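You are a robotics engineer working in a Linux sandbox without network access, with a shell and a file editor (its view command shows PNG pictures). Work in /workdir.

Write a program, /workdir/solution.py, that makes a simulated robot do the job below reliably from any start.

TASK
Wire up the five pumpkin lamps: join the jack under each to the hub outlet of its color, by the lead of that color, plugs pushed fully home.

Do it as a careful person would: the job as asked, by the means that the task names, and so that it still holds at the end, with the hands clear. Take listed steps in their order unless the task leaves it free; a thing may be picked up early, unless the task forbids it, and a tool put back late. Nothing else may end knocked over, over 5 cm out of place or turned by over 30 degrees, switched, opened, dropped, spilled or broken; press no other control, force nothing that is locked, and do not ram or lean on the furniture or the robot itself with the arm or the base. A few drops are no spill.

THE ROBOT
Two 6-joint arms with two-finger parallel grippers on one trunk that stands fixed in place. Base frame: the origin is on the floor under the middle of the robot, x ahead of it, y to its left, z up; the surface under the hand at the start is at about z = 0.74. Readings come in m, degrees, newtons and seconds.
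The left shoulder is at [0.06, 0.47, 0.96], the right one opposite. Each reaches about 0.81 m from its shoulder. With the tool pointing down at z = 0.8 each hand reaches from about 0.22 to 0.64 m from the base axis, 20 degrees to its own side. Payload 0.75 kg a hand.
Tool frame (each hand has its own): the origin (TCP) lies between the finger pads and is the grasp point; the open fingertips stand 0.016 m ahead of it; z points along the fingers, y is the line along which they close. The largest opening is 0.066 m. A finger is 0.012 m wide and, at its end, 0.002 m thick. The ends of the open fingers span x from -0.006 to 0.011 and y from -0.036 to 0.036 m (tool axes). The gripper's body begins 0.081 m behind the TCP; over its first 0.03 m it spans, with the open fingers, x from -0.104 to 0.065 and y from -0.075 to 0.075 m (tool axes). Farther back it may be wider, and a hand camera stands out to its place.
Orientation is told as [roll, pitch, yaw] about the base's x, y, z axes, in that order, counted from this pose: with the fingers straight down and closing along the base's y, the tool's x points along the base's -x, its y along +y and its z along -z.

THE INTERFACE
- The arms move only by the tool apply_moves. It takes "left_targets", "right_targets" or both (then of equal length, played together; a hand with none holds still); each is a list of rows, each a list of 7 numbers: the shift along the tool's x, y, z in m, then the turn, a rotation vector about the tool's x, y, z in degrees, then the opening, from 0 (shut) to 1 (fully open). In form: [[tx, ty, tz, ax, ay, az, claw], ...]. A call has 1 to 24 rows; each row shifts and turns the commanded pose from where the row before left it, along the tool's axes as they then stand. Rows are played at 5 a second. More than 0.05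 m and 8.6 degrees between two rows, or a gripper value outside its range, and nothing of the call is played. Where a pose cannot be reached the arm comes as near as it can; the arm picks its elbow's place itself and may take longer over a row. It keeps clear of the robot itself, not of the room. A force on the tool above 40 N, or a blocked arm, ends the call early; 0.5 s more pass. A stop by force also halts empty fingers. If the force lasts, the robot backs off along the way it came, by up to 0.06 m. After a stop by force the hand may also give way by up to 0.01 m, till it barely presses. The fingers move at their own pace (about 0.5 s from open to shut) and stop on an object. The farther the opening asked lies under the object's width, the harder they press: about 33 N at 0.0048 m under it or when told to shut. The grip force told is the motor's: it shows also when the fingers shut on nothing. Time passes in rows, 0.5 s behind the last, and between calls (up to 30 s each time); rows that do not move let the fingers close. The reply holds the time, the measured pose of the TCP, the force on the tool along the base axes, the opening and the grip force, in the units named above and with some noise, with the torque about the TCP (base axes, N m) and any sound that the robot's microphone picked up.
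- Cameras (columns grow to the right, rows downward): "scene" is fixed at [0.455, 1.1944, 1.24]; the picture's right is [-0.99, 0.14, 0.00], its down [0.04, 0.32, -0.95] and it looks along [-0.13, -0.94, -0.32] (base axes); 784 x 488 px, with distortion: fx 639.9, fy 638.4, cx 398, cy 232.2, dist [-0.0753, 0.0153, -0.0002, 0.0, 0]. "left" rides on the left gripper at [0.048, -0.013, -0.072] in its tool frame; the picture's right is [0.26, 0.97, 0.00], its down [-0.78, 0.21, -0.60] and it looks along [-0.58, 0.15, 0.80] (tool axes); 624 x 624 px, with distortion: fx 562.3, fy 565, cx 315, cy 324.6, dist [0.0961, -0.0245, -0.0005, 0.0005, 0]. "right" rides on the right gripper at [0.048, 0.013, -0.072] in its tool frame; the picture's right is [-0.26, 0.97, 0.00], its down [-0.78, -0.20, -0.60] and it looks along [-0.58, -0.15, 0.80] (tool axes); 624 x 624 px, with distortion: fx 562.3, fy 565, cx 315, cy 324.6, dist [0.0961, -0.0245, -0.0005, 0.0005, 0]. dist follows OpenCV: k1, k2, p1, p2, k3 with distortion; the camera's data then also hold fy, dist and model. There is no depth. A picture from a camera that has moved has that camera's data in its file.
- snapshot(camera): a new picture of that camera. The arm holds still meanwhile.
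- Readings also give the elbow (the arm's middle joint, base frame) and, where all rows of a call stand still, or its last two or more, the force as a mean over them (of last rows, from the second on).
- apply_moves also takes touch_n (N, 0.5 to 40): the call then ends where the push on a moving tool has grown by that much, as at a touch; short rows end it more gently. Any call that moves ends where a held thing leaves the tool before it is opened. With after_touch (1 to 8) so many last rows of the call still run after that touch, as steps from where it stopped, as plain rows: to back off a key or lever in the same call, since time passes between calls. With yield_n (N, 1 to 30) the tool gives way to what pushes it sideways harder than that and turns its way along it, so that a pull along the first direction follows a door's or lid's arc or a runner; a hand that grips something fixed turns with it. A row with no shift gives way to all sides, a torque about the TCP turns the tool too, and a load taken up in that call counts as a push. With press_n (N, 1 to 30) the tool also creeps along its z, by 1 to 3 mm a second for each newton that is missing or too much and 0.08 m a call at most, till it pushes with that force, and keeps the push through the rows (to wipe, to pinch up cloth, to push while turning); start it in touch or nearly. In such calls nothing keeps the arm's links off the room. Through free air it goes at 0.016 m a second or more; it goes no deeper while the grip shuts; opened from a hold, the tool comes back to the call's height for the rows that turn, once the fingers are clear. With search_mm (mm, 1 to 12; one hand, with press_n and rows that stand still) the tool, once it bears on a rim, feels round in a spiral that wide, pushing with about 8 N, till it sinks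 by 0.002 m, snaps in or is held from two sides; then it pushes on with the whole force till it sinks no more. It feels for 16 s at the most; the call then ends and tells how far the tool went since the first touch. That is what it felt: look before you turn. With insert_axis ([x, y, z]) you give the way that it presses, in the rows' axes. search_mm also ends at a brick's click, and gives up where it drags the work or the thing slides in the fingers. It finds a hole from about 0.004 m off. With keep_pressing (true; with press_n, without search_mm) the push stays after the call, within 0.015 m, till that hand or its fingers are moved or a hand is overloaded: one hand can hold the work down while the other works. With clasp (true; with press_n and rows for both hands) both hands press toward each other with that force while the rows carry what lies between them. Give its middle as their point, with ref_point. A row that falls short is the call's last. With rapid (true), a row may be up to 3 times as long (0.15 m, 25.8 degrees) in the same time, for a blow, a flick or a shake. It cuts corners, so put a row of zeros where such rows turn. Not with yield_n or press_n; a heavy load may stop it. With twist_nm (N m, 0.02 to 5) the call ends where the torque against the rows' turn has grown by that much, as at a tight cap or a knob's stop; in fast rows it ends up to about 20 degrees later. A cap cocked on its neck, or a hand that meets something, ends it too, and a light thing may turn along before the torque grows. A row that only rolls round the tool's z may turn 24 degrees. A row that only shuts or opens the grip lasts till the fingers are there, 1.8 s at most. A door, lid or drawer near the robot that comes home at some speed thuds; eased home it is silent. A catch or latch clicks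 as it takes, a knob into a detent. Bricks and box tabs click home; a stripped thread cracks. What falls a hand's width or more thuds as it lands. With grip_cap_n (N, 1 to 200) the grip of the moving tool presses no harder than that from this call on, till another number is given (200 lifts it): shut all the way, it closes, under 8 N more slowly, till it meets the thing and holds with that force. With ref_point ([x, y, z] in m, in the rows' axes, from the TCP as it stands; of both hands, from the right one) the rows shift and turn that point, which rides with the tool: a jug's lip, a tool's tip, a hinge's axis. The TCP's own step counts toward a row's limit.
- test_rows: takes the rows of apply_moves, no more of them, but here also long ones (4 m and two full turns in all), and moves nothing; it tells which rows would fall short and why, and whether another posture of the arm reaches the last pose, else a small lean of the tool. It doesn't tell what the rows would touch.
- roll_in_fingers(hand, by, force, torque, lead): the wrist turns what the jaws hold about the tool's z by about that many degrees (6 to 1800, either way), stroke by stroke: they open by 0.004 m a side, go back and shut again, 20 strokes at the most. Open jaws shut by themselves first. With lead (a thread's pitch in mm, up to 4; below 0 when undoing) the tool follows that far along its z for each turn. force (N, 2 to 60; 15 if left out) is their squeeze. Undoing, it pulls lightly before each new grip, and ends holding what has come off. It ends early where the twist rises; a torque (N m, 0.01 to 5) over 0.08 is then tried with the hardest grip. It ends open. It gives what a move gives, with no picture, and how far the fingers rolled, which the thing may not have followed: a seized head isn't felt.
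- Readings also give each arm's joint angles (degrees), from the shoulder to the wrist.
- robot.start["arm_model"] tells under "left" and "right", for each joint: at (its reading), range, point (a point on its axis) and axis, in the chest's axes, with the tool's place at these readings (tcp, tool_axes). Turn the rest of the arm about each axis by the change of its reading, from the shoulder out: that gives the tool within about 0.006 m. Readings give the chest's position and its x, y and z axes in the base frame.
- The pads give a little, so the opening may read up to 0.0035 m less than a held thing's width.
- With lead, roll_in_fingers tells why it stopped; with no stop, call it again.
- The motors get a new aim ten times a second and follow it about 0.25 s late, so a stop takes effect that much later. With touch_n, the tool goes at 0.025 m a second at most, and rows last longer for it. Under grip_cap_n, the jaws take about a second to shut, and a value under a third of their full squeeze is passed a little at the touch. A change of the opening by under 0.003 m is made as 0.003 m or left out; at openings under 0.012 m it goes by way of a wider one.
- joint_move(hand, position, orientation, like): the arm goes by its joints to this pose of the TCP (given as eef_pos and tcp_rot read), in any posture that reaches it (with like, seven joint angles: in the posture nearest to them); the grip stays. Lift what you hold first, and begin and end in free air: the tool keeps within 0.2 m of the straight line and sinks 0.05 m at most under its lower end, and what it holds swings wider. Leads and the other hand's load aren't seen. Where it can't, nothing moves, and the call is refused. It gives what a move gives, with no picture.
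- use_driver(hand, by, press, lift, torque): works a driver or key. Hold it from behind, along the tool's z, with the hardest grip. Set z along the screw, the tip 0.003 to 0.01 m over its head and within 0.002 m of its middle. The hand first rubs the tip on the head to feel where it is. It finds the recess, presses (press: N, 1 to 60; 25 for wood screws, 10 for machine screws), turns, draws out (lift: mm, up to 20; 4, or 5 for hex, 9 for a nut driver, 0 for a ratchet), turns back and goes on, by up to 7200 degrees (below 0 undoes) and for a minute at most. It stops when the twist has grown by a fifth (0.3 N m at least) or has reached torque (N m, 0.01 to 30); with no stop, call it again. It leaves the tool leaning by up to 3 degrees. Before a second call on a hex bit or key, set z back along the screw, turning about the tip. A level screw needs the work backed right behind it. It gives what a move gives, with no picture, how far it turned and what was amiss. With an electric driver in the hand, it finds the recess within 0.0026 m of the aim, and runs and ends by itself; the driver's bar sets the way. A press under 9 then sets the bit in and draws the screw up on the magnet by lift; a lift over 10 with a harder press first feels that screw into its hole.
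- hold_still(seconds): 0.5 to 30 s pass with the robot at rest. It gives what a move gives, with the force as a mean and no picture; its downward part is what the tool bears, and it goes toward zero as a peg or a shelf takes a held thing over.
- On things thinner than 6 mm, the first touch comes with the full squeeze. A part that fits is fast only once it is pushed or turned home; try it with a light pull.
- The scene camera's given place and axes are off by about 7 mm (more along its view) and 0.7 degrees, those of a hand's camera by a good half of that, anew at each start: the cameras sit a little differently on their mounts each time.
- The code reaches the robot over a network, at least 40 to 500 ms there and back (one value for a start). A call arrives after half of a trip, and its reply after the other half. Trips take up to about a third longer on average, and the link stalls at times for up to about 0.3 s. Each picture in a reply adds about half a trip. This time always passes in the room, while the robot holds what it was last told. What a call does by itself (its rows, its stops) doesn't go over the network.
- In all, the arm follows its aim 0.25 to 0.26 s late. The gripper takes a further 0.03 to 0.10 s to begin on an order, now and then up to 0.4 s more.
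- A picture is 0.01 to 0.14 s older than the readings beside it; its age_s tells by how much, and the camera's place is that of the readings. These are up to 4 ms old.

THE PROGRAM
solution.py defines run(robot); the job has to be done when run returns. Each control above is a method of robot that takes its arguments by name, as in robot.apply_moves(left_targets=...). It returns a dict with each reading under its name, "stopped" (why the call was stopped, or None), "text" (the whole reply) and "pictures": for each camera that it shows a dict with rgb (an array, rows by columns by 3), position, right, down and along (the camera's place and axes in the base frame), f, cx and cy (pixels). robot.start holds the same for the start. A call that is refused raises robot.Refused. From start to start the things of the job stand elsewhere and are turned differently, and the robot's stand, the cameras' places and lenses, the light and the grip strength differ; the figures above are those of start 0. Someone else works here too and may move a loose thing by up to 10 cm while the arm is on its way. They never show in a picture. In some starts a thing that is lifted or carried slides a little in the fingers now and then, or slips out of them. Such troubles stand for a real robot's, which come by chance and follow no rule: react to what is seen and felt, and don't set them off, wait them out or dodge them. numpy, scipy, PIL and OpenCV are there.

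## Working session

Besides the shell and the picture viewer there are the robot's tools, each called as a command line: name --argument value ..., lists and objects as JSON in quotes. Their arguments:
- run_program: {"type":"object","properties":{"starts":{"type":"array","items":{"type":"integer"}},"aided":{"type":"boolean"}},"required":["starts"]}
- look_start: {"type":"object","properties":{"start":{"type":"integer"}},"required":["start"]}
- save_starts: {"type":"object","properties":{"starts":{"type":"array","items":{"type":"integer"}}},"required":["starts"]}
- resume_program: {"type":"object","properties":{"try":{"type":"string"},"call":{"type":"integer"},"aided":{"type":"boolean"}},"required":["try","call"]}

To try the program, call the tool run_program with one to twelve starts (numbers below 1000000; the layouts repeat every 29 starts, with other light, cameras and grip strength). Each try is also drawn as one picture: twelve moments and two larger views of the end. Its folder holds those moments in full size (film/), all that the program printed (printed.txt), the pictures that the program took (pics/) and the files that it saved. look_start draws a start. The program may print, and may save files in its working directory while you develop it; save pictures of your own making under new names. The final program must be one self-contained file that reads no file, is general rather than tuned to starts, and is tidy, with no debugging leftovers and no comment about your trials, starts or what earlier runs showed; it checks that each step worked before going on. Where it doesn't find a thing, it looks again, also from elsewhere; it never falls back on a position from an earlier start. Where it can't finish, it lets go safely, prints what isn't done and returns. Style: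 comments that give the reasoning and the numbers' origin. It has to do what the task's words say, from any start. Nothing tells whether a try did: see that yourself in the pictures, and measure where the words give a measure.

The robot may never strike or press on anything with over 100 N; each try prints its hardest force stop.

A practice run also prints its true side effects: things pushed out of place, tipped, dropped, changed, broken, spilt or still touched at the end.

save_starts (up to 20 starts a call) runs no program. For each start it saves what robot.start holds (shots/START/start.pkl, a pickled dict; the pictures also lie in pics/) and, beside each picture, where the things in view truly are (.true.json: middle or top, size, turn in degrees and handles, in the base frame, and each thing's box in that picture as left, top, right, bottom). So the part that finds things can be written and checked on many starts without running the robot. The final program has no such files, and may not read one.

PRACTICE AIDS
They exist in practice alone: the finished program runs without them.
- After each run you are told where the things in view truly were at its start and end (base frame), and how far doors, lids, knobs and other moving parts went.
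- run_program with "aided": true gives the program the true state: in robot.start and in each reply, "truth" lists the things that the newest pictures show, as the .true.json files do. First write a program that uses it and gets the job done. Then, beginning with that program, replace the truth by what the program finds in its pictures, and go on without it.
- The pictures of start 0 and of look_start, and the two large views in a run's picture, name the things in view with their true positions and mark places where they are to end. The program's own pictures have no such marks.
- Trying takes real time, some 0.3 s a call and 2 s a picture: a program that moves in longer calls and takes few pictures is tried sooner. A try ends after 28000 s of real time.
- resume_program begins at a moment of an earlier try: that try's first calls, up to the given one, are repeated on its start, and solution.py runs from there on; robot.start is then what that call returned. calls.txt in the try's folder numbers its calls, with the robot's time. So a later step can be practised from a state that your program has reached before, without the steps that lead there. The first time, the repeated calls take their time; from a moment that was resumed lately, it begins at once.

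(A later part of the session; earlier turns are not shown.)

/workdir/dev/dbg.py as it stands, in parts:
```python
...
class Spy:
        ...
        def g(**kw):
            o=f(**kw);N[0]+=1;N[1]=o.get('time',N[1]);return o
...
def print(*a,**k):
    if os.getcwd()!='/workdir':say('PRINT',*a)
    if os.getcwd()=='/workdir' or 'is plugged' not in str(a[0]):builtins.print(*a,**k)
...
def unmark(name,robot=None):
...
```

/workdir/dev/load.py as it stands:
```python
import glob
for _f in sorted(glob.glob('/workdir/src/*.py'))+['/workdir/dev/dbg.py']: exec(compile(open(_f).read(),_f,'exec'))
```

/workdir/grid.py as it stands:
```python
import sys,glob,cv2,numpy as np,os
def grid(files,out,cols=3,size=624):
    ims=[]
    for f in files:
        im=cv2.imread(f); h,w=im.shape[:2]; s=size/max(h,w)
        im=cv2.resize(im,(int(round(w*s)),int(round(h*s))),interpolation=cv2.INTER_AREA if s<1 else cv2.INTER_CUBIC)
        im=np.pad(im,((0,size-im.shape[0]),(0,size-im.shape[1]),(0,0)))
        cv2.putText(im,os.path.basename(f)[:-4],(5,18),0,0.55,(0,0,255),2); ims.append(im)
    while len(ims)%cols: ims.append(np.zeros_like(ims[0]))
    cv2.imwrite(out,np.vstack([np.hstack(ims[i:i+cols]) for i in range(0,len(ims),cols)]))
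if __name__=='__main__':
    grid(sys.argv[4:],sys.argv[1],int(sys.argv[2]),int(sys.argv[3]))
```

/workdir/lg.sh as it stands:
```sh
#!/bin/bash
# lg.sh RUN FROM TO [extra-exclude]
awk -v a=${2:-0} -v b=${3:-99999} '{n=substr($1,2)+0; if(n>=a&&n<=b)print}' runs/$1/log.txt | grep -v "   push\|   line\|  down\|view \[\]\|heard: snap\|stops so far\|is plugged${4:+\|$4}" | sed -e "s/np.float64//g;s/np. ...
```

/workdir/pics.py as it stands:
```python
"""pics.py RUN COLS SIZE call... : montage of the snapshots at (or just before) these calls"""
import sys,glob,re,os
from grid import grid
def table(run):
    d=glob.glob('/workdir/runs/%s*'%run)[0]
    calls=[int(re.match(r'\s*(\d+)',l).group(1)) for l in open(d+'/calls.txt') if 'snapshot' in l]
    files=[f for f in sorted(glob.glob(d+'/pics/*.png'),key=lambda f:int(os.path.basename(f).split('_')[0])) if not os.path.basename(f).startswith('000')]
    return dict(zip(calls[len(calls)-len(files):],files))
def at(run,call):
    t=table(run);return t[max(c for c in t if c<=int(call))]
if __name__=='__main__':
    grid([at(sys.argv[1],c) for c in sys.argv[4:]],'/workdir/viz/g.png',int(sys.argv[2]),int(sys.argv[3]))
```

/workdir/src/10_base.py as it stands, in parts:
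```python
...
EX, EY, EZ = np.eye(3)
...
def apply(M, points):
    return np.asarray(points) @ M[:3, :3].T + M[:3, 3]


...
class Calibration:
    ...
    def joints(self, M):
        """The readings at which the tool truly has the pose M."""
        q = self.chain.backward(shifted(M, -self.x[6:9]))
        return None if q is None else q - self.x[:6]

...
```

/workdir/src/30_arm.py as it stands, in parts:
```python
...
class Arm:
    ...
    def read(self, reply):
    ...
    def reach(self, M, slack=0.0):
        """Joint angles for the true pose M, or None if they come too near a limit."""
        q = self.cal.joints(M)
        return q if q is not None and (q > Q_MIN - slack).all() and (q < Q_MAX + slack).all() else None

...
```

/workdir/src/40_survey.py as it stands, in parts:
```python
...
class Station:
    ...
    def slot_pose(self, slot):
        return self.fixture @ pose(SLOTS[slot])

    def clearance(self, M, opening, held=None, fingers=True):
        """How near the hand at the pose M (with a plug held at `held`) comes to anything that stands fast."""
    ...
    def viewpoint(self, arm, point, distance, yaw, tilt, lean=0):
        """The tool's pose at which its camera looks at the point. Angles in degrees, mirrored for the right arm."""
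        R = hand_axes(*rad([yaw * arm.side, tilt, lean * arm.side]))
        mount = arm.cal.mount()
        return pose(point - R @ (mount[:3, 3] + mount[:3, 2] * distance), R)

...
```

```bash
cd /workdir; ./lg.sh 023_start6 480 900 "rings\|held\|  seen\|width" | cut -c1-130; python3 - <<'E'
from pics import table
print(sorted(c for c in table('023_start6') if c>515))
E
```

```text
[519]    end [7.7 0.3 1.3] True [-21.7  -9.9  -3. ]
[522] mark t=814 [0, 1, 2, 3, 4, 6, 7, 8]
[525] view [o(271.4,-311.2,739.8,-117,-14|0.79)]
[528] view [o(273.1,-312.7,746.0,-111,-0|0.95)]
[536] == slot 9 orange jack (o(273.1,-312.7,746.0,-111,-0|0.95), 'right', ([-0.8,  0. ,  0.6]), 'lean -8', False)
[546]   spot o(344.8,-140.0,746.0,-80,0|1.00) 0.8535312337242599
[552] mark t=870 [0, 1, 2, 3, 4, 6, 7, 8]
[555] view [o(343.1,-143.6,746.0,-102,-0|0.96)]
[555] == slot 9 orange jack (o(343.1,-143.6,746.0,-102,-0|0.96), 'left', ([-0.8,  0. ,  0.6]), 'lean 8', True)
[585]    end [ 9.3 -0.1  0.3] True [-14.3   3.8   1.8]
[588] mark t=928 [0, 1, 2, 3, 4, 6, 7, 8, 9]
[591] view [y(288.0,450.1,746.0,87,-0|0.96)]
[598] view [p(337.6,42.2,746.0,-66,-0|0.52)]
[598] == slot 5 yellow jack (y(288.0,450.1,746.0,87,-0|0.96), 'left', ([-0.8,  0. ,  0.6]), 'lean 0', False)
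[609]   spot y(364.8,-120.0,746.0,-40,0|1.00) 0.6054417113270851
[618] mark t=988 [0, 1, 2, 3, 4, 6, 7, 8, 9]
[622] view [y(366.4,-122.3,746.0,-46,-0|0.89)]
[622] == slot 5 yellow jack (y(366.4,-122.3,746.0,-46,-0|0.89), 'right', ([-0.8,  0. ,  0.6]), 'lean 0', True)
[669]    end [14.8  1.6  2.2] False [-29.3  -7.3   3.8]
[673] PRINT Setback: the plug didn't go into the yellow jack.
[674]   spot y(364.8,-220.0,746.0,-60,0|1.00) 0.1777063731810148
[681] mark t=1089 [0, 1, 2, 3, 4, 6, 7, 8, 9]
[682]   !! ['heard: thud']
[684] view [y(358.3,-185.3,746.0,-70,-0|0.81)]
[687] view [y(358.8,-185.9,746.0,-70,-0|0.93)]
[687] == slot 5 yellow jack (y(358.8,-185.9,746.0,-70,-0|0.93), 'right', ([-0.8,  0. ,  0.6]), 'lean 0', True)
[725]    end [10.5  0.2 -0.7] True [-12.2  -3.9  -4.8]
[728] mark t=1156 [0, 1, 2, 3, 4, 5, 6, 7, 8, 9]
[731]   lamp 7 0
[734]   lamp 13 0
[738]   lamp 11 0
[741]   lamp 16 0
[744]   lamp 12 1
[746] PRINT All five lamps are wired up and glow.
[525, 528, 532, 536, 540, 555, 560, 566, 570, 591, 594, 598, 603, 622, 626, 634, 638, 673, 684, 687, 691, 699, 703, 731, 734, 738, 741, 744]
```

```bash
cd /workdir; python3 pics.py 023_start6 3 520 536 555 598 622 687 738
```

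```text
(no output)
```

View /workdir/viz/g.png

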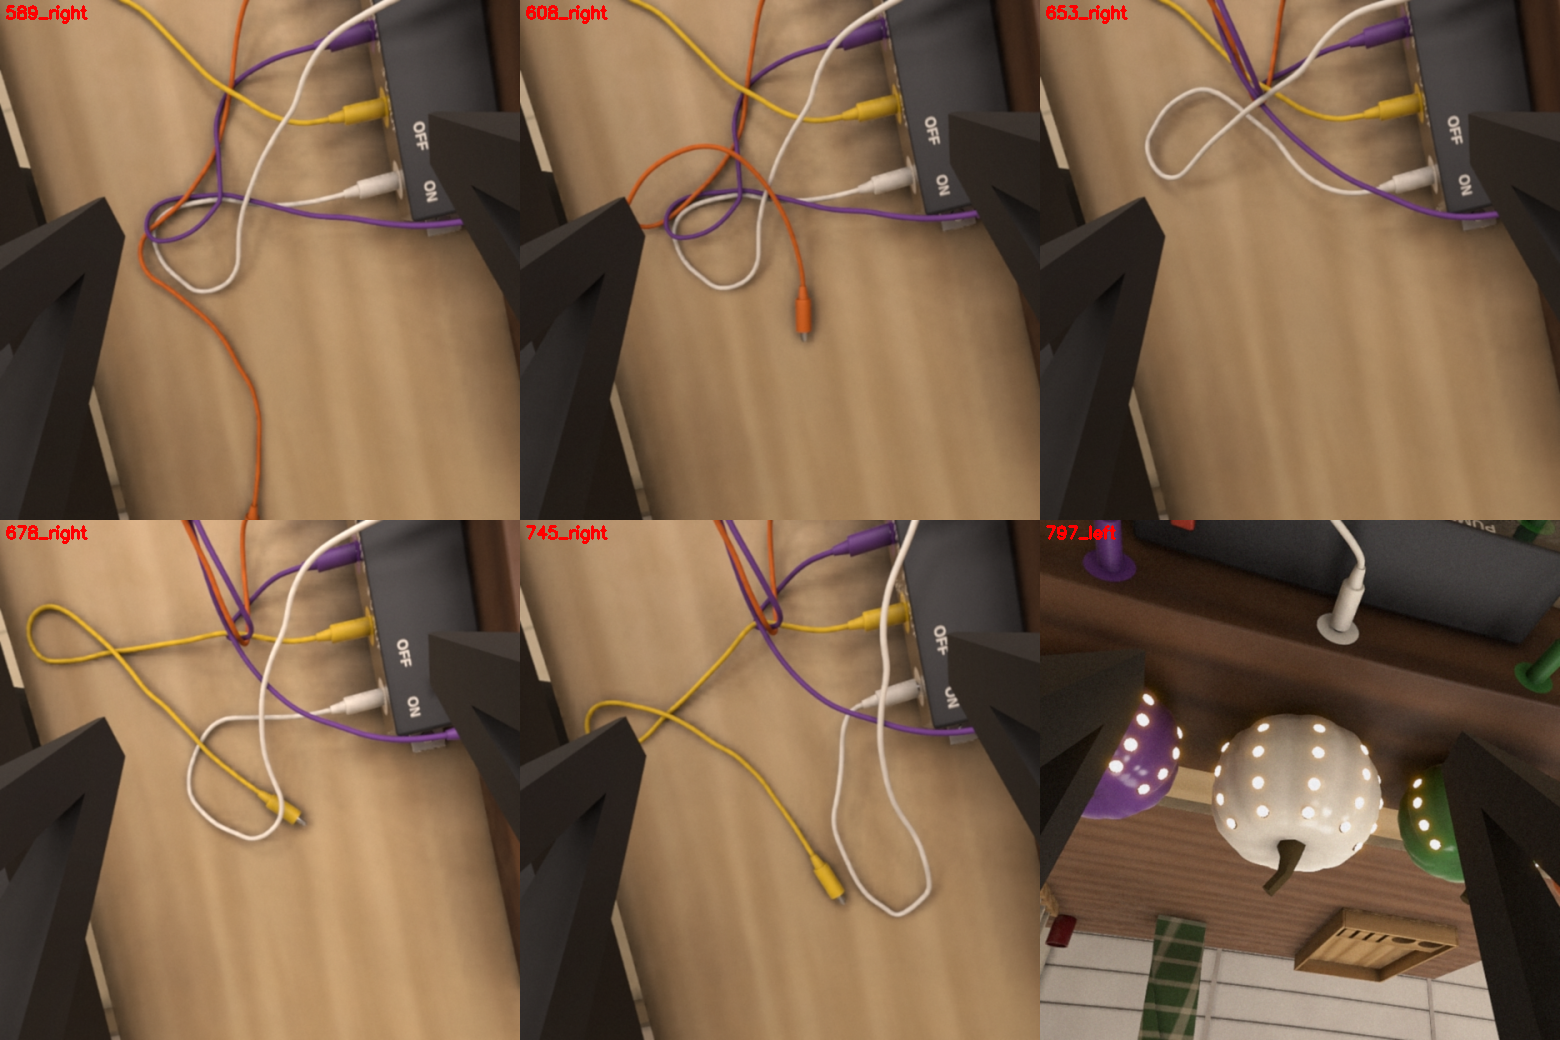

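```bash
cd /workdir; ./lg.sh 023_start12 480 900 "rings\|held\|  seen\|width\|view\|mark" | cut -c1-140 | head -40; echo; awk '{n=substr($1,2)+0; if(n>=376&&n<=394)print}' runs/023_start11/log.txt | cut -c1-230 | grep -v "stops so"| tail -22
```

```text
[492] == slot 5 yellow jack (y(355.9,260.8,746.0,91,0|0.85), 'left', ([-0.8,  0. ,  0.6]), 'lean 0', False)
[503]   spot y(337.9,120.0,746.0,80,0|1.00) 0.7892121118055555
[513] == slot 5 yellow jack (y(331.8,135.8,746.0,112,-0|0.91), 'right', ([-0.8,  0. ,  0.6]), 'lean -8', True)
[529]   !! ['heard: pop']
[532] PRINT Setback: the plug didn't go into the yellow jack.
[533]   spot y(417.9,-260.0,746.0,-80,0|1.00) 0.21467950214212078
[546] == slot 5 yellow jack (y(421.3,-259.8,746.2,-29,0|0.98), 'right', ([-0.8,  0. ,  0.6]), 'lean 0', True)
[585]    end [10.2  0.8  1. ] True [-18.2  -4.4  -1.8]
[599] == slot 9 orange jack (o(282.1,-365.9,746.0,-109,-0|0.97), 'right', ([-0.8,  0. ,  0.6]), 'lean -8', False)
[608]   spot o(417.9,100.0,746.0,40,0|1.00) 0.9138539508441811
[622] == slot 9 orange jack (o(407.4,71.9,746.1,32,0|0.69), 'left', ([-0.8,  0. ,  0.6]), 'lean 0', True)
[659]    end [ 8.2 -0.6  0.3] True [-15.1   4.3  -3. ]
[666]   lamp 9 0
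[669]   lamp 13 0
[672]   inspect 0 w(495.2,-93.7,772.6,-1,-1|0.91) [-2.8  0.8  2.6]
[672] PRINT The white lamp is dark: the plug in the white jack has come loose.
[676]   lamp 5 12
[679]   lamp 8 10
[682]   inspect 4 g(491.8,103.5,762.2,11,-53|0.77) [-6.1  6.  -7.8]
[685]   inspect 8 g(552.2,130.6,827.3,3,-1|0.98) [-5.  -0.9  3. ]
[685] PRINT The green lamp is dark: the plug in the green outlet has come loose.
[688]   lamp 9 0
[726] == slot 7 white jack None
[726] PRINT Setback: the white cord offers no hold.
[726] == slot 7 white jack None
[726] PRINT Setback: the white cord offers no hold.
[726] == slot 4 green outlet (g(405.6,-219.2,746.0,-126,-1|1.00), 'right', ([-1. ,  0. ,  0.3]), 'lean -8', False)
[739]   spot g(317.9,-60.0,746.0,-100,0|1.00) 0.5208659719003301
[749] == slot 4 green outlet (g(314.3,-49.0,746.1,-154,0|0.91), 'left', ([-0.8,  0. ,  0.6]), 'lean 8', True)
[787]    end [ 8.6 -1.   0.6] True [-14.9   4.8  -2.8]
[828] == slot 7 white jack None
[828] PRINT Setback: the white cord offers no hold.
[828] == slot 7 white jack None
[828] PRINT Setback: the white cord offers no hold.
[828] == slot 7 white jack None
[828] PRINT Setback: the white cord offers no hold.
[828] == slot 7 white jack None
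[828] PRINT Setback: the white cord offers no hold.
[828] == slot 7 white jack None
[828] PRINT Setback: the white cord offers no hold.

[376]    push [-0.4 -0.1  0.2] 2.7 [-7.6  7.4  3.9] 0.0112
[377]    push [ 0.9 -0.2  0.2] 6.2 [-11.1  12.1   3.6] 0.0112
[378]    push [ 1.  -0.2  0.2] 7.3 [-12.2  13.3   4. ] 0.0112
[379]    push [ 1.1 -0.2  0.1] 5.9 [-10.8   9.5   3.6] 0.0112
[380]    push [ 1.1 -0.1  0.1] 7.4 [-12.3  12.    3.9] 0.0112
[381]    push [ 1.9 -0.2  0.1] 7.5 [-12.4  12.7   3. ] 0.0112
[382]    push [ 2.3 -0.1  0.1] 6.8 [-11.7   9.5   2.8] 0.0112
[383]    push [ 3.  -0.1  0.3] 9.8 [-14.7  12.1   4.3] 0.0112
[384]    push [ 3.1 -0.2  0.3] 12.0 [-16.9  13.7   3.9] 0.0112
[385]    push [ 3.5 -0.3  0.1] 15.7 [-20.6  15.3   6.3] 0.0112
[386]    push [ 3.5 -0.2 -0.1] 16.6 [-21.5  16.9   4.6] 0.0112
[387]    push [ 3.8 -0.3 -0.1] 11.8 [-16.7   5.7   2.7] 0.0112
[388]    push [ 3.9 -0.2 -0.2] 19.2 [-24.1  16.4   4.3] 0.0112
[389]    push [ 4.  -0.3 -0.3] 19.5 [-24.4  15.4   4.6] 0.0112
[390]    push [ 4.  -0.3 -0.3] 23.4 [-28.3  18.1   3.4] 0.0112
[391]    push [ 4.3 -0.5 -0.4] 20.6 [-25.5  10.2   2.7] 0.0112
[392]    push [ 4.3 -0.5 -0.4] 24.9 [-29.8  19.    3.7] 0.0112
```

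```bash
cd /workdir; ./lg.sh 023_start7 100 1500 "rings\|held\|  seen\|width\|view\|mark" | cut -c1-140 | head -90
```

```text
[104] == slot 0 white outlet (w(459.1,-342.9,746.0,59,-0|0.94), 'right', ([-0.8,  0. ,  0.6]), 'lean -8', True)
[144]    end [ 9.3 -0.1  1.5] True [-15.9  -4.2  -0.1]
[154] == slot 4 green outlet (g(400.0,223.2,746.1,-71,0|1.00), 'left', ([-0.8,  0. ,  0.6]), 'lean 0', True)
[192]    end [ 9.4 -0.   0.6] True [-14.4  11.8   3.5]
[201] == slot 8 green jack (g(405.1,173.0,746.0,38,-1|0.96), 'left', ([-0.8,  0. ,  0.6]), 'lean 0', True)
[232]    end [-0.  -0.6  0.5] False [-18.4   8.5   8.6]
[257]    end [ 7.  -0.7  0.8] True [-19.7  10.8   3. ]
[264] == slot 2 purple outlet (p(366.7,-185.4,746.0,-83,-0|0.86), 'right', ([-0.8,  0. ,  0.6]), 'lean 8', True)
[299]    end [7.7 0.2 0.7] True [-12.6  -6.5   0.2]
[305] == slot 6 purple jack (p(323.0,-151.0,746.0,-79,-0|0.97), 'right', ([-0.8,  0. ,  0.6]), 'lean 0', True)
[343]    end [9.6 0.  0.8] True [-20.5  -9.3   0.3]
[357] == slot 1 yellow outlet (y(233.0,400.2,746.0,89,-0|0.95), 'left', ([-1.,  0.,  0.]), 'lean 15', False)
[368]   spot y(337.2,0.0,746.0,-20,0|1.00) 0.2441473307856123
[377] == slot 1 yellow outlet (y(335.0,0.3,746.0,-27,-0|1.00), 'right', ([-0.8,  0. ,  0.6]), 'lean 0', True)
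[416]    end [ 9.3 -0.5  0.3] True [-17.8  -8.1   2.5]
[430] == slot 3 orange outlet (o(248.5,-524.4,746.0,-83,-0|0.98), 'right', ([-1. ,  0. ,  0.3]), 'lean -15', False)
[440]   spot o(357.2,20.0,746.0,20,0|1.00) 0.11002699049140252
[451] == slot 3 orange outlet (o(351.8,24.9,746.0,50,-0|0.96), 'left', ([-0.8,  0. ,  0.6]), 'lean -8', True)
[488]    end [ 8.6 -0.4  0.5] True [-18.3  12.2   2.5]
[495] == slot 7 white jack (w(436.9,-327.5,746.0,-39,0|0.90), 'right', ([-0.8,  0. ,  0.6]), 'lean 0', True)
[529]    end [7.8 0.5 1. ] True [-16.6 -10.3   4.5]
[543] == slot 9 orange jack (o(203.5,-417.9,746.0,-88,-0|0.97), 'right', ([-1. ,  0. ,  0.3]), 'lean -22', False)
[547] PRINT Setback: the orange plug is not where it was seen.
[561] == slot 9 orange jack (o(202.5,-404.8,746.0,-90,-0|0.88), 'right', ([-1.,  0.,  0.]), 'lean -22', False)
[573]   spot o(357.2,-40.0,746.0,-100,0|1.00) 0.7344549141944009
[582] == slot 9 orange jack (o(368.4,-59.1,744.8,-85,-33|0.65), 'left', ([-0.8,  0. ,  0.6]), 'lean 15', True)
[587] PRINT Setback: the orange plug needs another grip.
[623] == slot 5 yellow jack None
[623]   tow [ 172.  -112.   741.8] y(211.1,-108.9,741.8,1,0|1.00) [117.2  10.    0. ] ('right', (0.2617993877991494), True)
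[676] == slot 5 yellow jack None
[676]   tow [ 172.  -122.   741.8] y(228.4,-112.1,741.8,16,-0|1.00) [119.2  -6.    0. ] ('right', (0.2617993877991494), True)
[729] == slot 5 yellow jack None
[729]   tow [ 172.  -134.   741.8] y(277.5,-127.3,741.8,-10,0|1.00) [109.2 106.    0. ] ('right', (0.0), True)
[782] == slot 5 yellow jack None
[782]   tow [172.  -84.  741.8] y(232.0,-80.1,741.8,20,-0|1.00) [115.2   6.    0. ] ('right', (0.2617993877991494), True)
[834] == slot 5 yellow jack None
[834]   tow [174.  -90.  741.8] y(248.8,-77.1,741.8,24,0|1.00) [119.2   2.    0. ] ('right', (0.2617993877991494), True)
[886] == slot 5 yellow jack None
[886]   tow [172.  -84.  741.8] y(215.1,-92.3,741.8,6,0|1.00) [113.2  -8.    0. ] ('right', (0.2617993877991494), True)
[901] PRINT Setback: the fingers missed the yellow cord.
[923] == slot 9 orange jack None
[923]   tow [384.2 -19.8 746.2] o(292.0,-34.3,741.8,-158,0|1.00) [-64.8 -32.    0. ] ('left', (0.2617993877991494), False)
[954] == slot 9 orange jack (o(350.1,-39.2,748.1,146,-63|0.56), 'left', ([-0.8,  0. ,  0.6]), 'lean 0', True)
[960] PRINT Setback: the orange plug needs another grip.
[988] == slot 5 yellow jack None
[988]   tow [172.  -86.  741.8] y(263.6,-75.0,741.8,4,0|1.00) [105.2  56.    0. ] ('left', (0.0), False)
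[1041] == slot 5 yellow jack None
[1041]   tow [172.  -76.  741.8] y(212.0,-72.9,741.8,1,0|1.00) [117.2  -6.    0. ] ('right', (0.2617993877991494), True)
[1058] PRINT Setback: the fingers missed the yellow cord.
[1067] == slot 9 orange jack (o(379.8,-51.7,746.0,-82,-0|0.61), 'left', ([-1. ,  0. ,  0.3]), 'lean 15', False)
[1072] PRINT Setback: the orange plug needs another grip.
[1073] == slot 9 orange jack (o(380.8,-55.2,748.2,-78,-21|0.74), 'left', ([-0.8,  0. ,  0.6]), 'lean 15', True)
[1089] PRINT Setback: the left arm was stopped: stopped in row 1 (left hand): the force on the tool passed its limit at 41 N ; .
[1130] == slot 5 yellow jack None
[1130]   tow [172.  -76.  741.8] y(300.8,-76.8,741.8,90,-0|1.00) [  75.2 -192.     0. ] ('right', (0.0), False)
[1153] == slot 9 orange jack (o(372.9,-159.7,746.0,-139,-0|0.66), 'right', ([ 1. , -0. , -0.3]), 'lean 0', False)
[1166]   spot o(337.2,0.0,746.0,-120,0|1.00) 0.4302074068145365
[1178] == slot 5 yellow jack (y(345.3,-211.0,746.0,4,-0|0.94), 'right', ([-0.8,  0. ,  0.6]), 'lean 0', True)
[1211]    end [8.2 0.  0.4] True [-13.6  -3.    1.2]
[1253] == slot 9 orange jack None
[1253]   tow [230.   66.  741.8] o(236.4,113.9,741.8,2,-0|1.00) [111.2  26.    0. ] ('left', (0.2617993877991494), True)
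[1268] PRINT Setback: the fingers missed the orange cord.
[1273] == slot 9 orange jack (o(315.1,-5.9,746.0,-141,0|0.53), 'left', ([-0.8,  0. ,  0.6]), 'lean 15', True)
[1286] PRINT Setback: the plug didn't go into the orange jack.
[1287]   spot o(297.2,-80.0,746.0,-120,0|1.00) 0.5132186033819552
[1298] == slot 9 orange jack (o(315.3,-83.0,746.2,-75,0|0.52), 'left', ([-0.8,  0. ,  0.6]), 'lean -8', True)
[1303] PRINT Setback: the orange plug needs another grip.
[1307] == slot 9 orange jack (o(313.9,-84.7,746.0,-70,-0|0.80), 'right', ([-0.8,  0. ,  0.6]), 'lean 0', False)
[1319]   spot o(317.2,-140.0,746.0,-80,0|1.00) 0.7664277802285775
[1331] == slot 9 orange jack (o(333.4,-138.1,746.0,-62,-0|0.69), 'left', ([-0.8,  0. ,  0.6]), 'lean 0', True)
[1344] PRINT Setback: the plug didn't go into the orange jack.
[1346]   spot o(357.2,200.0,746.0,60,0|1.00) 0.4084979624273669
[1362] == slot 9 orange jack (o(364.3,202.2,746.0,52,-0|0.80), 'left', ([-0.8,  0. ,  0.6]), 'lean 0', True)
[1400]    end [ 9.3 -0.5  1.7] True [-18.2   5.5  -2.5]
[1407]   lamp 7 10
[1410]   lamp 8 12
[1413]   inspect 1 y(441.3,-97.3,770.8,10,1|0.55) [4.5 5.  0.8]
[1416]   inspect 1 y(436.6,-94.7,770.0,0,-4|0.57) [-0.2  7.5 -0. ]
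[1419]   inspect 5 y(491.4,-314.0,826.4,-0,-1|0.96) [-2.3  0.8  2.1]
[1419] PRINT The yellow lamp is dark: the plug in the yellow outlet has come loose.
[1422]   lamp 11 9
[1425]   lamp 8 8
[1428]   inspect 2 p(435.6,-53.0,770.7,-6,-1|0.98) [-1.6  1.2  0.7]
[1431]   inspect 6 p(453.9,-189.4,745.8,-178,-0|0.82) [-41.2  -5.  -78.5]
[1434]   inspect 6 p(484.7,-186.9,775.7,-11,-20|0.54) [-10.4  -2.2 -48.6]
[1434] PRINT The purple lamp is dark: the plug in the purple jack has come loose.
[1437]   lamp 2 11
[1440]   lamp 2 11
[1443]   inspect 0 w(439.0,-155.5,772.7,6,4|0.50) [ 2.9 -5.3  2.7]
[1446]   inspect 0 w(439.3,-145.8,770.0,-8,-3|0.57) [3.1 4.4 0. ]
```

```bash
cd /workdir; f(){ awk -v a=$2 -v b=$3 '{n=substr($1,2)+0; if(n>=a&&n<=b)print}' runs/$1/log.txt | grep -v "stops so far" | cut -c1-130; }; f 023_start13 474 495; f 023_start13 582 594; f 023_start4 653 667;  f 023_start4 1000 1015; f 023_start7 624 645; f 023_start7 1074 1090; f 023_start11 392 394; python3 - <<'E'
from pics import table
print(sorted(c for c in table('023_start7') if 350<c<420 or 620<c<660))
print(sorted(c for c in table('023_start13') if 470<c<550))
E
```

```text
[483]   down [-1.3 -1.4  0.3] [-13.  -13.   17.7]
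[484]   width 0.0018
[489] mark t=607 [0, 1, 2, 3, 4, 6, 8]
[493] view []
[589]   down [-0.5  0.2  0.5] [-1.6 -1.1  5.2]
[590]   width 0.0005
[593] PRINT Setback: the right arm was stopped: stopped in row 2 (right hand): the force on the tool passed its limit at 43 N (the
[594] mark t=745 [0, 1, 2, 3, 4, 6, 8]
[658]   down [ 1.3 -0.2  0.2] [0.3 1.7 3.5]
[659]   width 0.0
[664]   down [ 0.7 -2.6  1.2] [-18.5 -14.   22.6]
[665]   width 0.0
[666] PRINT Setback: the fingers missed the yellow cord.
[667] mark t=930 [0, 1, 2, 3, 4, 6, 7, 8]
[1006]   down [ 0.4 -0.7  0. ] [-1.  -0.6  6. ]
[1007]   width 0.0
[1012]   down [ 0.6 -1.   1.4] [-14.6 -10.8  24.5]
[1013]   width 0.0
[1014] PRINT Setback: the right arm was stopped: stopped in row 1 (right hand): the force on the tool passed its limit at 40 N (th
[1015] mark t=1477 [0, 1, 2, 3, 4, 6, 7, 8]
[631]   down [0.2 0.6 0.2] [-1.6 -4.4  1.5]
[632]   width 0.0014
[637] mark t=908 [0, 1, 2, 3, 4, 6, 7, 8]
[641] view [o(370.2,-64.5,746.0,-87,-0|0.78)]
[644] view []
[1077]   seen o(381.1,-58.3,747.0,-80,-16|0.75) was o(380.8,-55.2,748.2,-78,-21|0.74) None
[1083]   down [2.4 0.2 1.5] [-0.4  2.7  9.8]
[1088]   down [3.9 0.2 0.9] [ 6.3 -3.4 11. ]
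[1089] PRINT Setback: the left arm was stopped: stopped in row 1 (left hand): the force on the tool passed its limit at 41 N (the 
[392]    push [ 4.3 -0.5 -0.4] 24.9 [-29.8  19.    3.7] 0.0112
[353, 357, 362, 377, 382, 390, 394, 623, 629, 635, 641, 644, 647, 651, 654, 657]
[473, 478, 487, 493, 496, 499, 503, 506, 509, 512, 515, 518, 522, 525, 528, 532, 540, 546, 549]
```

```bash
cd /workdir; python3 - <<'E'
from pics import at
from grid import grid
grid([at('023_start7',c) for c in (357,362,377,629,635)]+[at('023_start13',c) for c in (478,487,540)]+[at('023_start12',513)],'/workdir/viz/g.png',3,480)
E
sed -n '/^ *393\b/p;/^ *392\b/p' runs/023_start11/calls.txt | cut -c1-400
```

```text
392 504.6 s apply_moves
393 505.7 s apply_moves
```

View /workdir/viz/g.png

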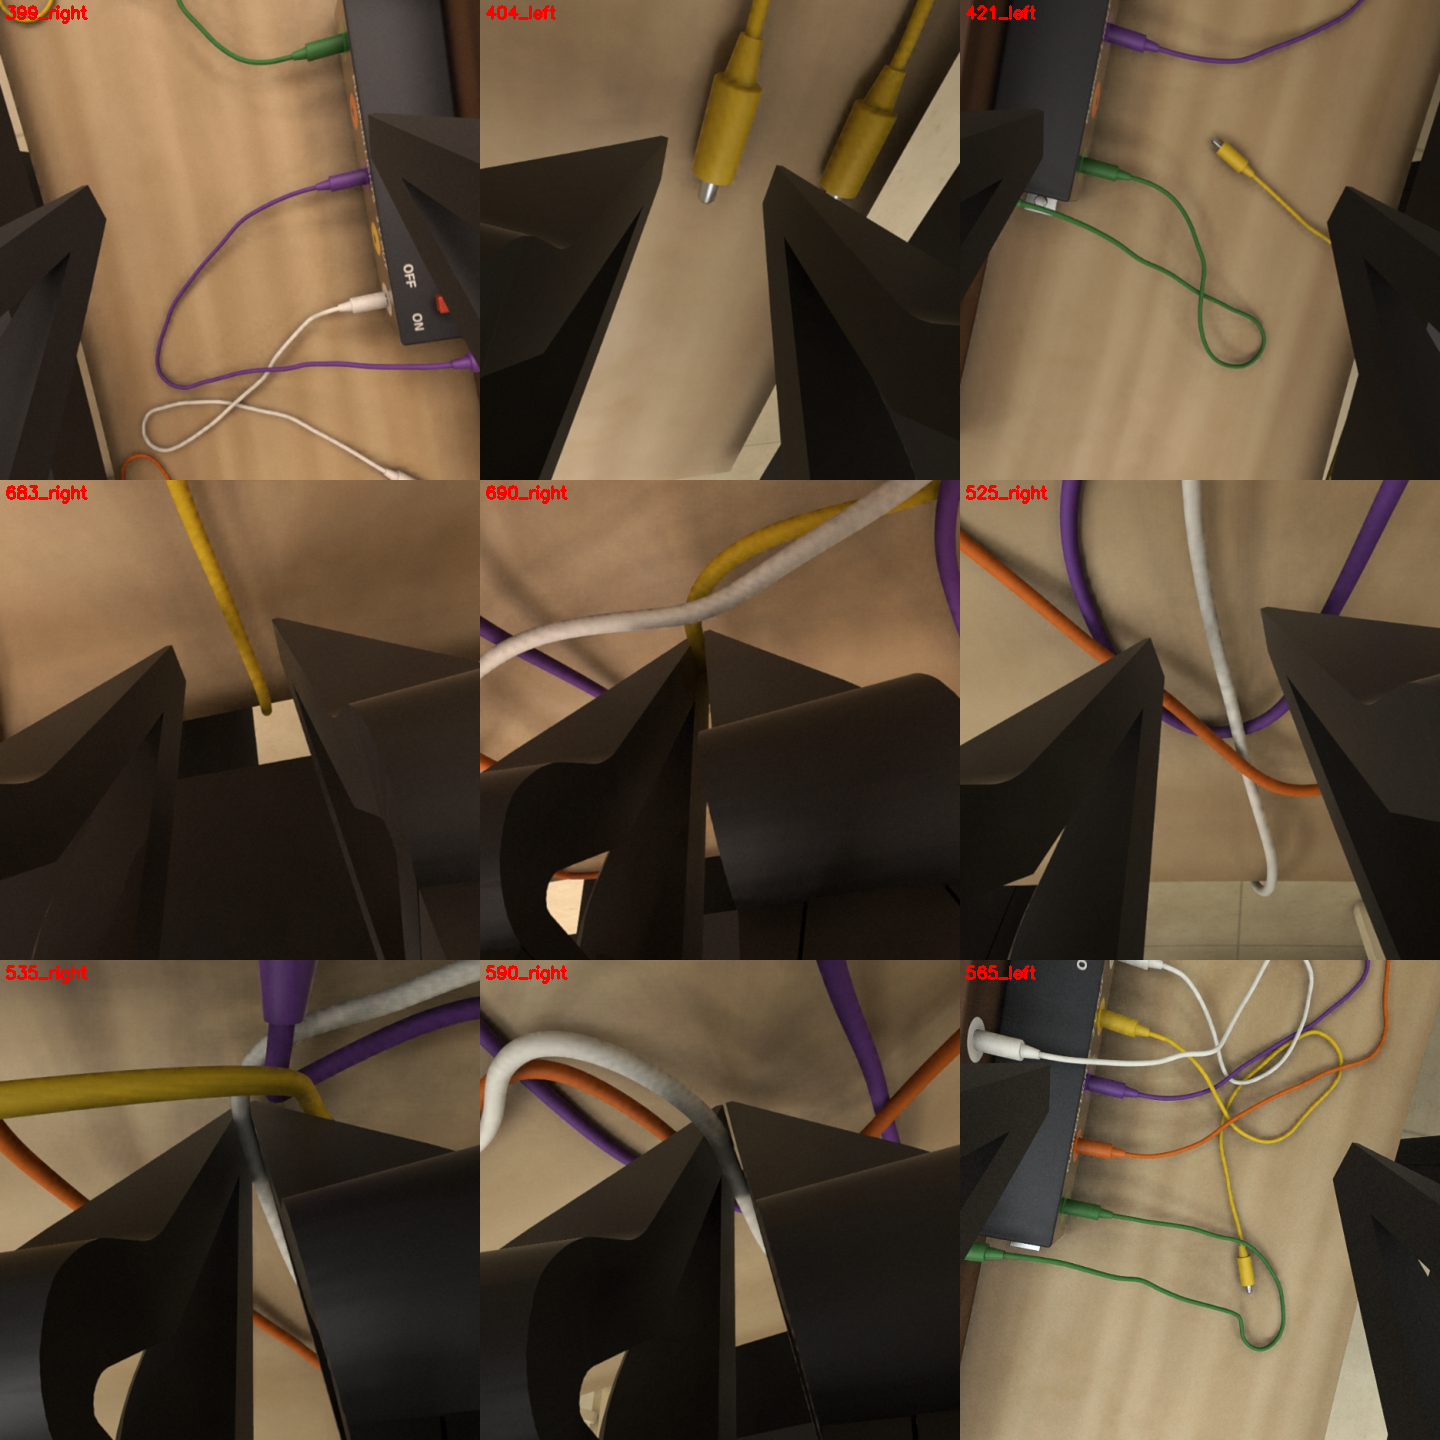

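```bash
cd /workdir; cp -r src src_023; cat dev/hook.py dev/e2.py; grep -h "inspect" runs/023_start{7,8,12}/log.txt | cut -c1-100; grep -n "lamp\|inspect" runs/023_start12/log.txt | head -12; python3 - <<'E'
from pics import table
print(sorted(c for c in table('023_start12') if 660<c<690))
E
```

```text
exec(open('/workdir/dev/load.py').read())
def loadpic(path,arm=None):
    d=json.load(open(path[:-4]+'.json'));d['rgb']=cv2.imread(path)[...,::-1]
    p=Picture(d)
    if arm is not None:p.q=arm.cal.joints_of(p)
    return p
def draw(pic,pts,col=(0,255,0),img=None,k=2):
    if img is None: img=cv2.resize(np.uint8(pic.rgb[...,::-1]),None,fx=k,fy=k,interpolation=cv2.INTER_CUBIC)
    for p in pts.reshape(-1,2):
        if np.abs(p).max()<5000:cv2.circle(img,tuple(np.round((p+.5)*k-.5).astype(int)),1,col,-1)
    return img
def plug_pixels(pic,cam,face,axis):
    fr=plug_frame(face,axis,cam[:3,3]);return pic.project(apply(fr,plug_outline(apply(inverse(fr),cam[:3,3]))[0]),cam)
"""re-run survey views and close looks of a run with the present code"""
exec(open('/workdir/dev/hook.py').read())
import re,sys,glob;sys.path.insert(0,'/workdir');from pics import at
run=sys.argv[1];what=sys.argv[2];calls=[int(c) for c in sys.argv[3:]]
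states=sorted(int(re.search(r'_(\d+).pkl',f)[1]) for f in glob.glob(f'runs/{run}/state_*.pkl'))
ims=[]
def crop(pic,px,txt):
    c=px.mean(0);r=max(np.abs(px-c).max()*1.3,30);k=130/r
    A=np.array([[k,0,130-k*c[0]],[0,k,130-k*c[1]]]);im=cv2.warpAffine(np.uint8(255*(pic.rgb[...,::-1]/255)**.7),A,(260,260),flags=cv2.INTER_CUBIC)
    for p in (px-c)*k+130:cv2.circle(im,tuple(np.round(p).astype(int)),1,(255,255,0),-1)
    cv2.putText(im,txt,(3,15),0,.5,(0,0,255),2);return im
def px(pic,cam,f,a):
    fr=plug_frame(f,a,cam[:3,3]);return pic.project(apply(fr,plug_edges(apply(inverse(fr),cam[:3,3]))[0]),cam)
last=[]
for l in open(f'runs/{run}/log.txt'):
    m=re.match(r'\[(\d+)\]\s+(held|seen|view)',l)
    if not m or m[2][0] not in what or (calls and int(m[1]) not in calls):continue
    n=int(m[1]);job=unmark(f'runs/{run}/state_%d.pkl'%max([s for s in states if s<n] or states[:1]));S=job.station
    f=at(run,n);a=S.arms['right' in f];pic=loadpic(f,a);t0=time.time();cam=a.cal.camera(pic.q)
    if m[2]=='held':
        H,s=fit_held(pic,a.cal.mount(),0.011,nominal_hold());E=inverse(nominal_hold())@H
        print(n,E[:3,3]*1e3,np.degrees(turn_of(E[:3,:3])),'%.2f %.1fs'%(s,time.time()-t0),'|',l[10:].strip()[:80])
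        ims.append(crop(pic,px(pic,a.cal.mount(),H[:3,3],H[:3,0]),m[1]))
    elif m[2]=='view':
        a.width=0.066;a.table=table_tint(pic,a.table);last=job.table.note(a,pic,cam);print(n,last,'%.1fs'%(time.time()-t0),'\n     |',l[10:].strip()[:200])
        for p in last:
            if abs(p.pitch)>.15 or p.score<.7:ims.append(crop(pic,px(pic,cam,p.face,p.axis),'%d %s %.0f %.2f'%(n,p.colour[0],np.degrees(p.pitch),p.score)))
    else:
        w=re.search(r'was (\w)\((.*?)\|',l);v=[float(x) for x in w[2].split(',')]+[0];p=Plug([c for c in COLOURS if c[0]==w[1]][0],np.array(v[:3])/1e3,direction(rad(v[3]),rad(v[4])))
        p=([q for q in last if np.linalg.norm(q.face-p.face)<.015]+[p])[0]
        p=fit_loose(pic,cam,p,finger_mask(pic,a.cal.mount(),0.03));print(n,p,'%.1fs'%(time.time()-t0),'|',l[10:].strip())
        ims.append(crop(pic,px(pic,cam,p.face,p.axis),m[1]))
while len(ims)%7 or not ims:ims.append(np.zeros((260,260,3),np.uint8))
cv2.imwrite('viz/g.png',np.vstack([np.hstack(ims[i:i+7]) for i in range(0,len(ims),7)]))
[1413]   inspect 1 y(441.3,-97.3,770.8,10,1|0.55) [4.5 5.  0.8]
[1416]   inspect 1 y(436.6,-94.7,770.0,0,-4|0.57) [-0.2  7.5 -0. ]
[1419]   inspect 5 y(491.4,-314.0,826.4,-0,-1|0.96) [-2.3  0.8  2.1]
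[1428]   inspect 2 p(435.6,-53.0,770.7,-6,-1|0.98) [-1.6  1.2  0.7]
[1431]   inspect 6 p(453.9,-189.4,745.8,-178,-0|0.82) [-41.2  -5.  -78.5]
[1434]   inspect 6 p(484.7,-186.9,775.7,-11,-20|0.54) [-10.4  -2.2 -48.6]
[1443]   inspect 0 w(439.0,-155.5,772.7,6,4|0.50) [ 2.9 -5.3  2.7]
[1446]   inspect 0 w(439.3,-145.8,770.0,-8,-3|0.57) [3.1 4.4 0. ]
[1449]   inspect 7 w(502.6,-60.8,824.1,-7,-1|0.48) [ 6.  -5.9 -0.2]
[1452]   inspect 7 w(495.7,-46.6,826.8,4,3|0.49) [-1.   8.3  2.5]
[637]   inspect 3 o(479.8,-1.9,772.4,10,-3|0.97) [-6.5  0.2  2.4]
[641]   inspect 9 o(536.9,202.5,775.7,-16,-53|0.31) [ -9.   -7.3 -48.6]
[644]   inspect 9 o(534.5,211.9,771.9,-3,-46|0.28) [-11.4   2.1 -52.4]
[672]   inspect 0 w(495.2,-93.7,772.6,-1,-1|0.91) [-2.8  0.8  2.6]
[682]   inspect 4 g(491.8,103.5,762.2,11,-53|0.77) [-6.1  6.  -7.8]
[685]   inspect 8 g(552.2,130.6,827.3,3,-1|0.98) [-5.  -0.9  3. ]
386:[666]   lamp 9 0
387:[669]   lamp 13 0
388:[672]   inspect 0 w(495.2,-93.7,772.6,-1,-1|0.91) [-2.8  0.8  2.6]
389:[672] PRINT The white lamp is dark: the plug in the white jack has come loose.
390:[676]   lamp 5 12
391:[679]   lamp 8 10
392:[682]   inspect 4 g(491.8,103.5,762.2,11,-53|0.77) [-6.1  6.  -7.8]
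393:[685]   inspect 8 g(552.2,130.6,827.3,3,-1|0.98) [-5.  -0.9  3. ]
394:[685] PRINT The green lamp is dark: the plug in the green outlet has come loose.
395:[688]   lamp 9 0
498:[832]   lamp 9 0
499:[835]   lamp 10 0
[666, 669, 672, 676, 679, 682, 685, 688]
```

```bash
cd /workdir; cat > dev/v1.py <<'E'
exec(open('/workdir/dev/hook.py').read())
job=unmark('runs/023_start12/state_662.pkl');S=job.station
print(S.place*1e3)
def why(arm,M):
    q=arm.cal.joints(M)
    return None if q is None else (np.degrees(q).round(0),round(S.clearance(M,.066)*1e3))
for slot in (7,2,5,4):
  p=apply(S.slot_pose(slot),-0.013*EX)
  for arm in S.arms:
    for d,yaw,tilt in ((.2,0,0),(.2,0,-10),(.2,-25,-10),(.17,-20,-5),(.2,-45,0),(.2,-90,-20)):
        M=S.viewpoint(arm,p,d,yaw,tilt);print(slot,arm.hand,d,yaw,tilt,arm.reach(M) is not None,why(arm,M))
E
ls runs/023_start12 | grep state | tr '\n' ' '; python3 dev/v1.py
```

```text
state_104.pkl state_142.pkl state_183.pkl state_210.pkl state_251.pkl state_292.pkl state_336.pkl state_383.pkl state_432.pkl state_481.pkl state_510.pkl state_543.pkl state_588.pkl state_618.pkl state_662.pkl state_688.pkl state_726.pkl state_746.pkl state_790.pkl state_828.pkl state_842.pkl [497.9   1.5   0.7]
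7 left 0.2 0 0 False None
7 left 0.2 0 -10 False None
7 left 0.2 -25 -10 False None
7 left 0.17 -20 -5 False None
7 left 0.2 -45 0 False None
7 left 0.2 -90 -20 False None
7 right 0.2 0 0 False None
7 right 0.2 0 -10 False None
7 right 0.2 -25 -10 False None
7 right 0.17 -20 -5 False None
7 right 0.2 -45 0 False None
7 right 0.2 -90 -20 False None
2 left 0.2 0 0 False None
2 left 0.2 0 -10 False None
2 left 0.2 -25 -10 False None
2 left 0.17 -20 -5 False None
2 left 0.2 -45 0 True (array([50., 50., 50.,  1., 82.,  4.]), 62)
2 left 0.2 -90 -20 False None
2 right 0.2 0 0 False None
2 right 0.2 0 -10 False None
2 right 0.2 -25 -10 False None
2 right 0.17 -20 -5 False None
2 right 0.2 -45 0 True (array([51., 54., 43., -2., 85.,  5.]), 52)
2 right 0.2 -90 -20 False None
5 left 0.2 0 0 False None
5 left 0.2 0 -10 False None
5 left 0.2 -25 -10 False None
5 left 0.17 -20 -5 False None
5 left 0.2 -45 0 False None
5 left 0.2 -90 -20 False None
5 right 0.2 0 0 True (array([29., 28., 79., -2., 75., 28.]), 40)
5 right 0.2 0 -10 True (array([26., 37., 62.,  2., 92., 25.]), 26)
5 right 0.2 -25 -10 True (array([26., 36., 65., -2., 92.,  0.]), 26)
5 right 0.17 -20 -5 True (array([26., 35., 71., -2., 81.,  5.]), 8)
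5 right 0.2 -45 0 True (array([ 24.,  25.,  83.,  -2.,  73., -22.]), 31)
5 right 0.2 -90 -20 True (array([ 29.,  39.,  60., -19.,  93., -61.]), 0)
4 left 0.2 0 0 True (array([48., 41., 67.,  1., 75., 46.]), 57)
4 left 0.2 0 -10 True (array([44., 49., 49.,  8., 91., 42.]), 24)
4 left 0.2 -25 -10 True (array([43., 46., 55.,  4., 90., 17.]), 27)
4 left 0.17 -20 -5 True (array([43., 46., 62.,  3., 79., 22.]), 15)
4 left 0.2 -45 0 True (array([42., 34., 79.,  1., 69., -4.]), 62)
4 left 0.2 -90 -20 True (array([ 44.,  53.,  43., -13., 101., -47.]), 35)
4 right 0.2 0 0 False None
4 right 0.2 0 -10 False None
4 right 0.2 -25 -10 False None
4 right 0.17 -20 -5 False None
4 right 0.2 -45 0 False None
4 right 0.2 -90 -20 False None
```

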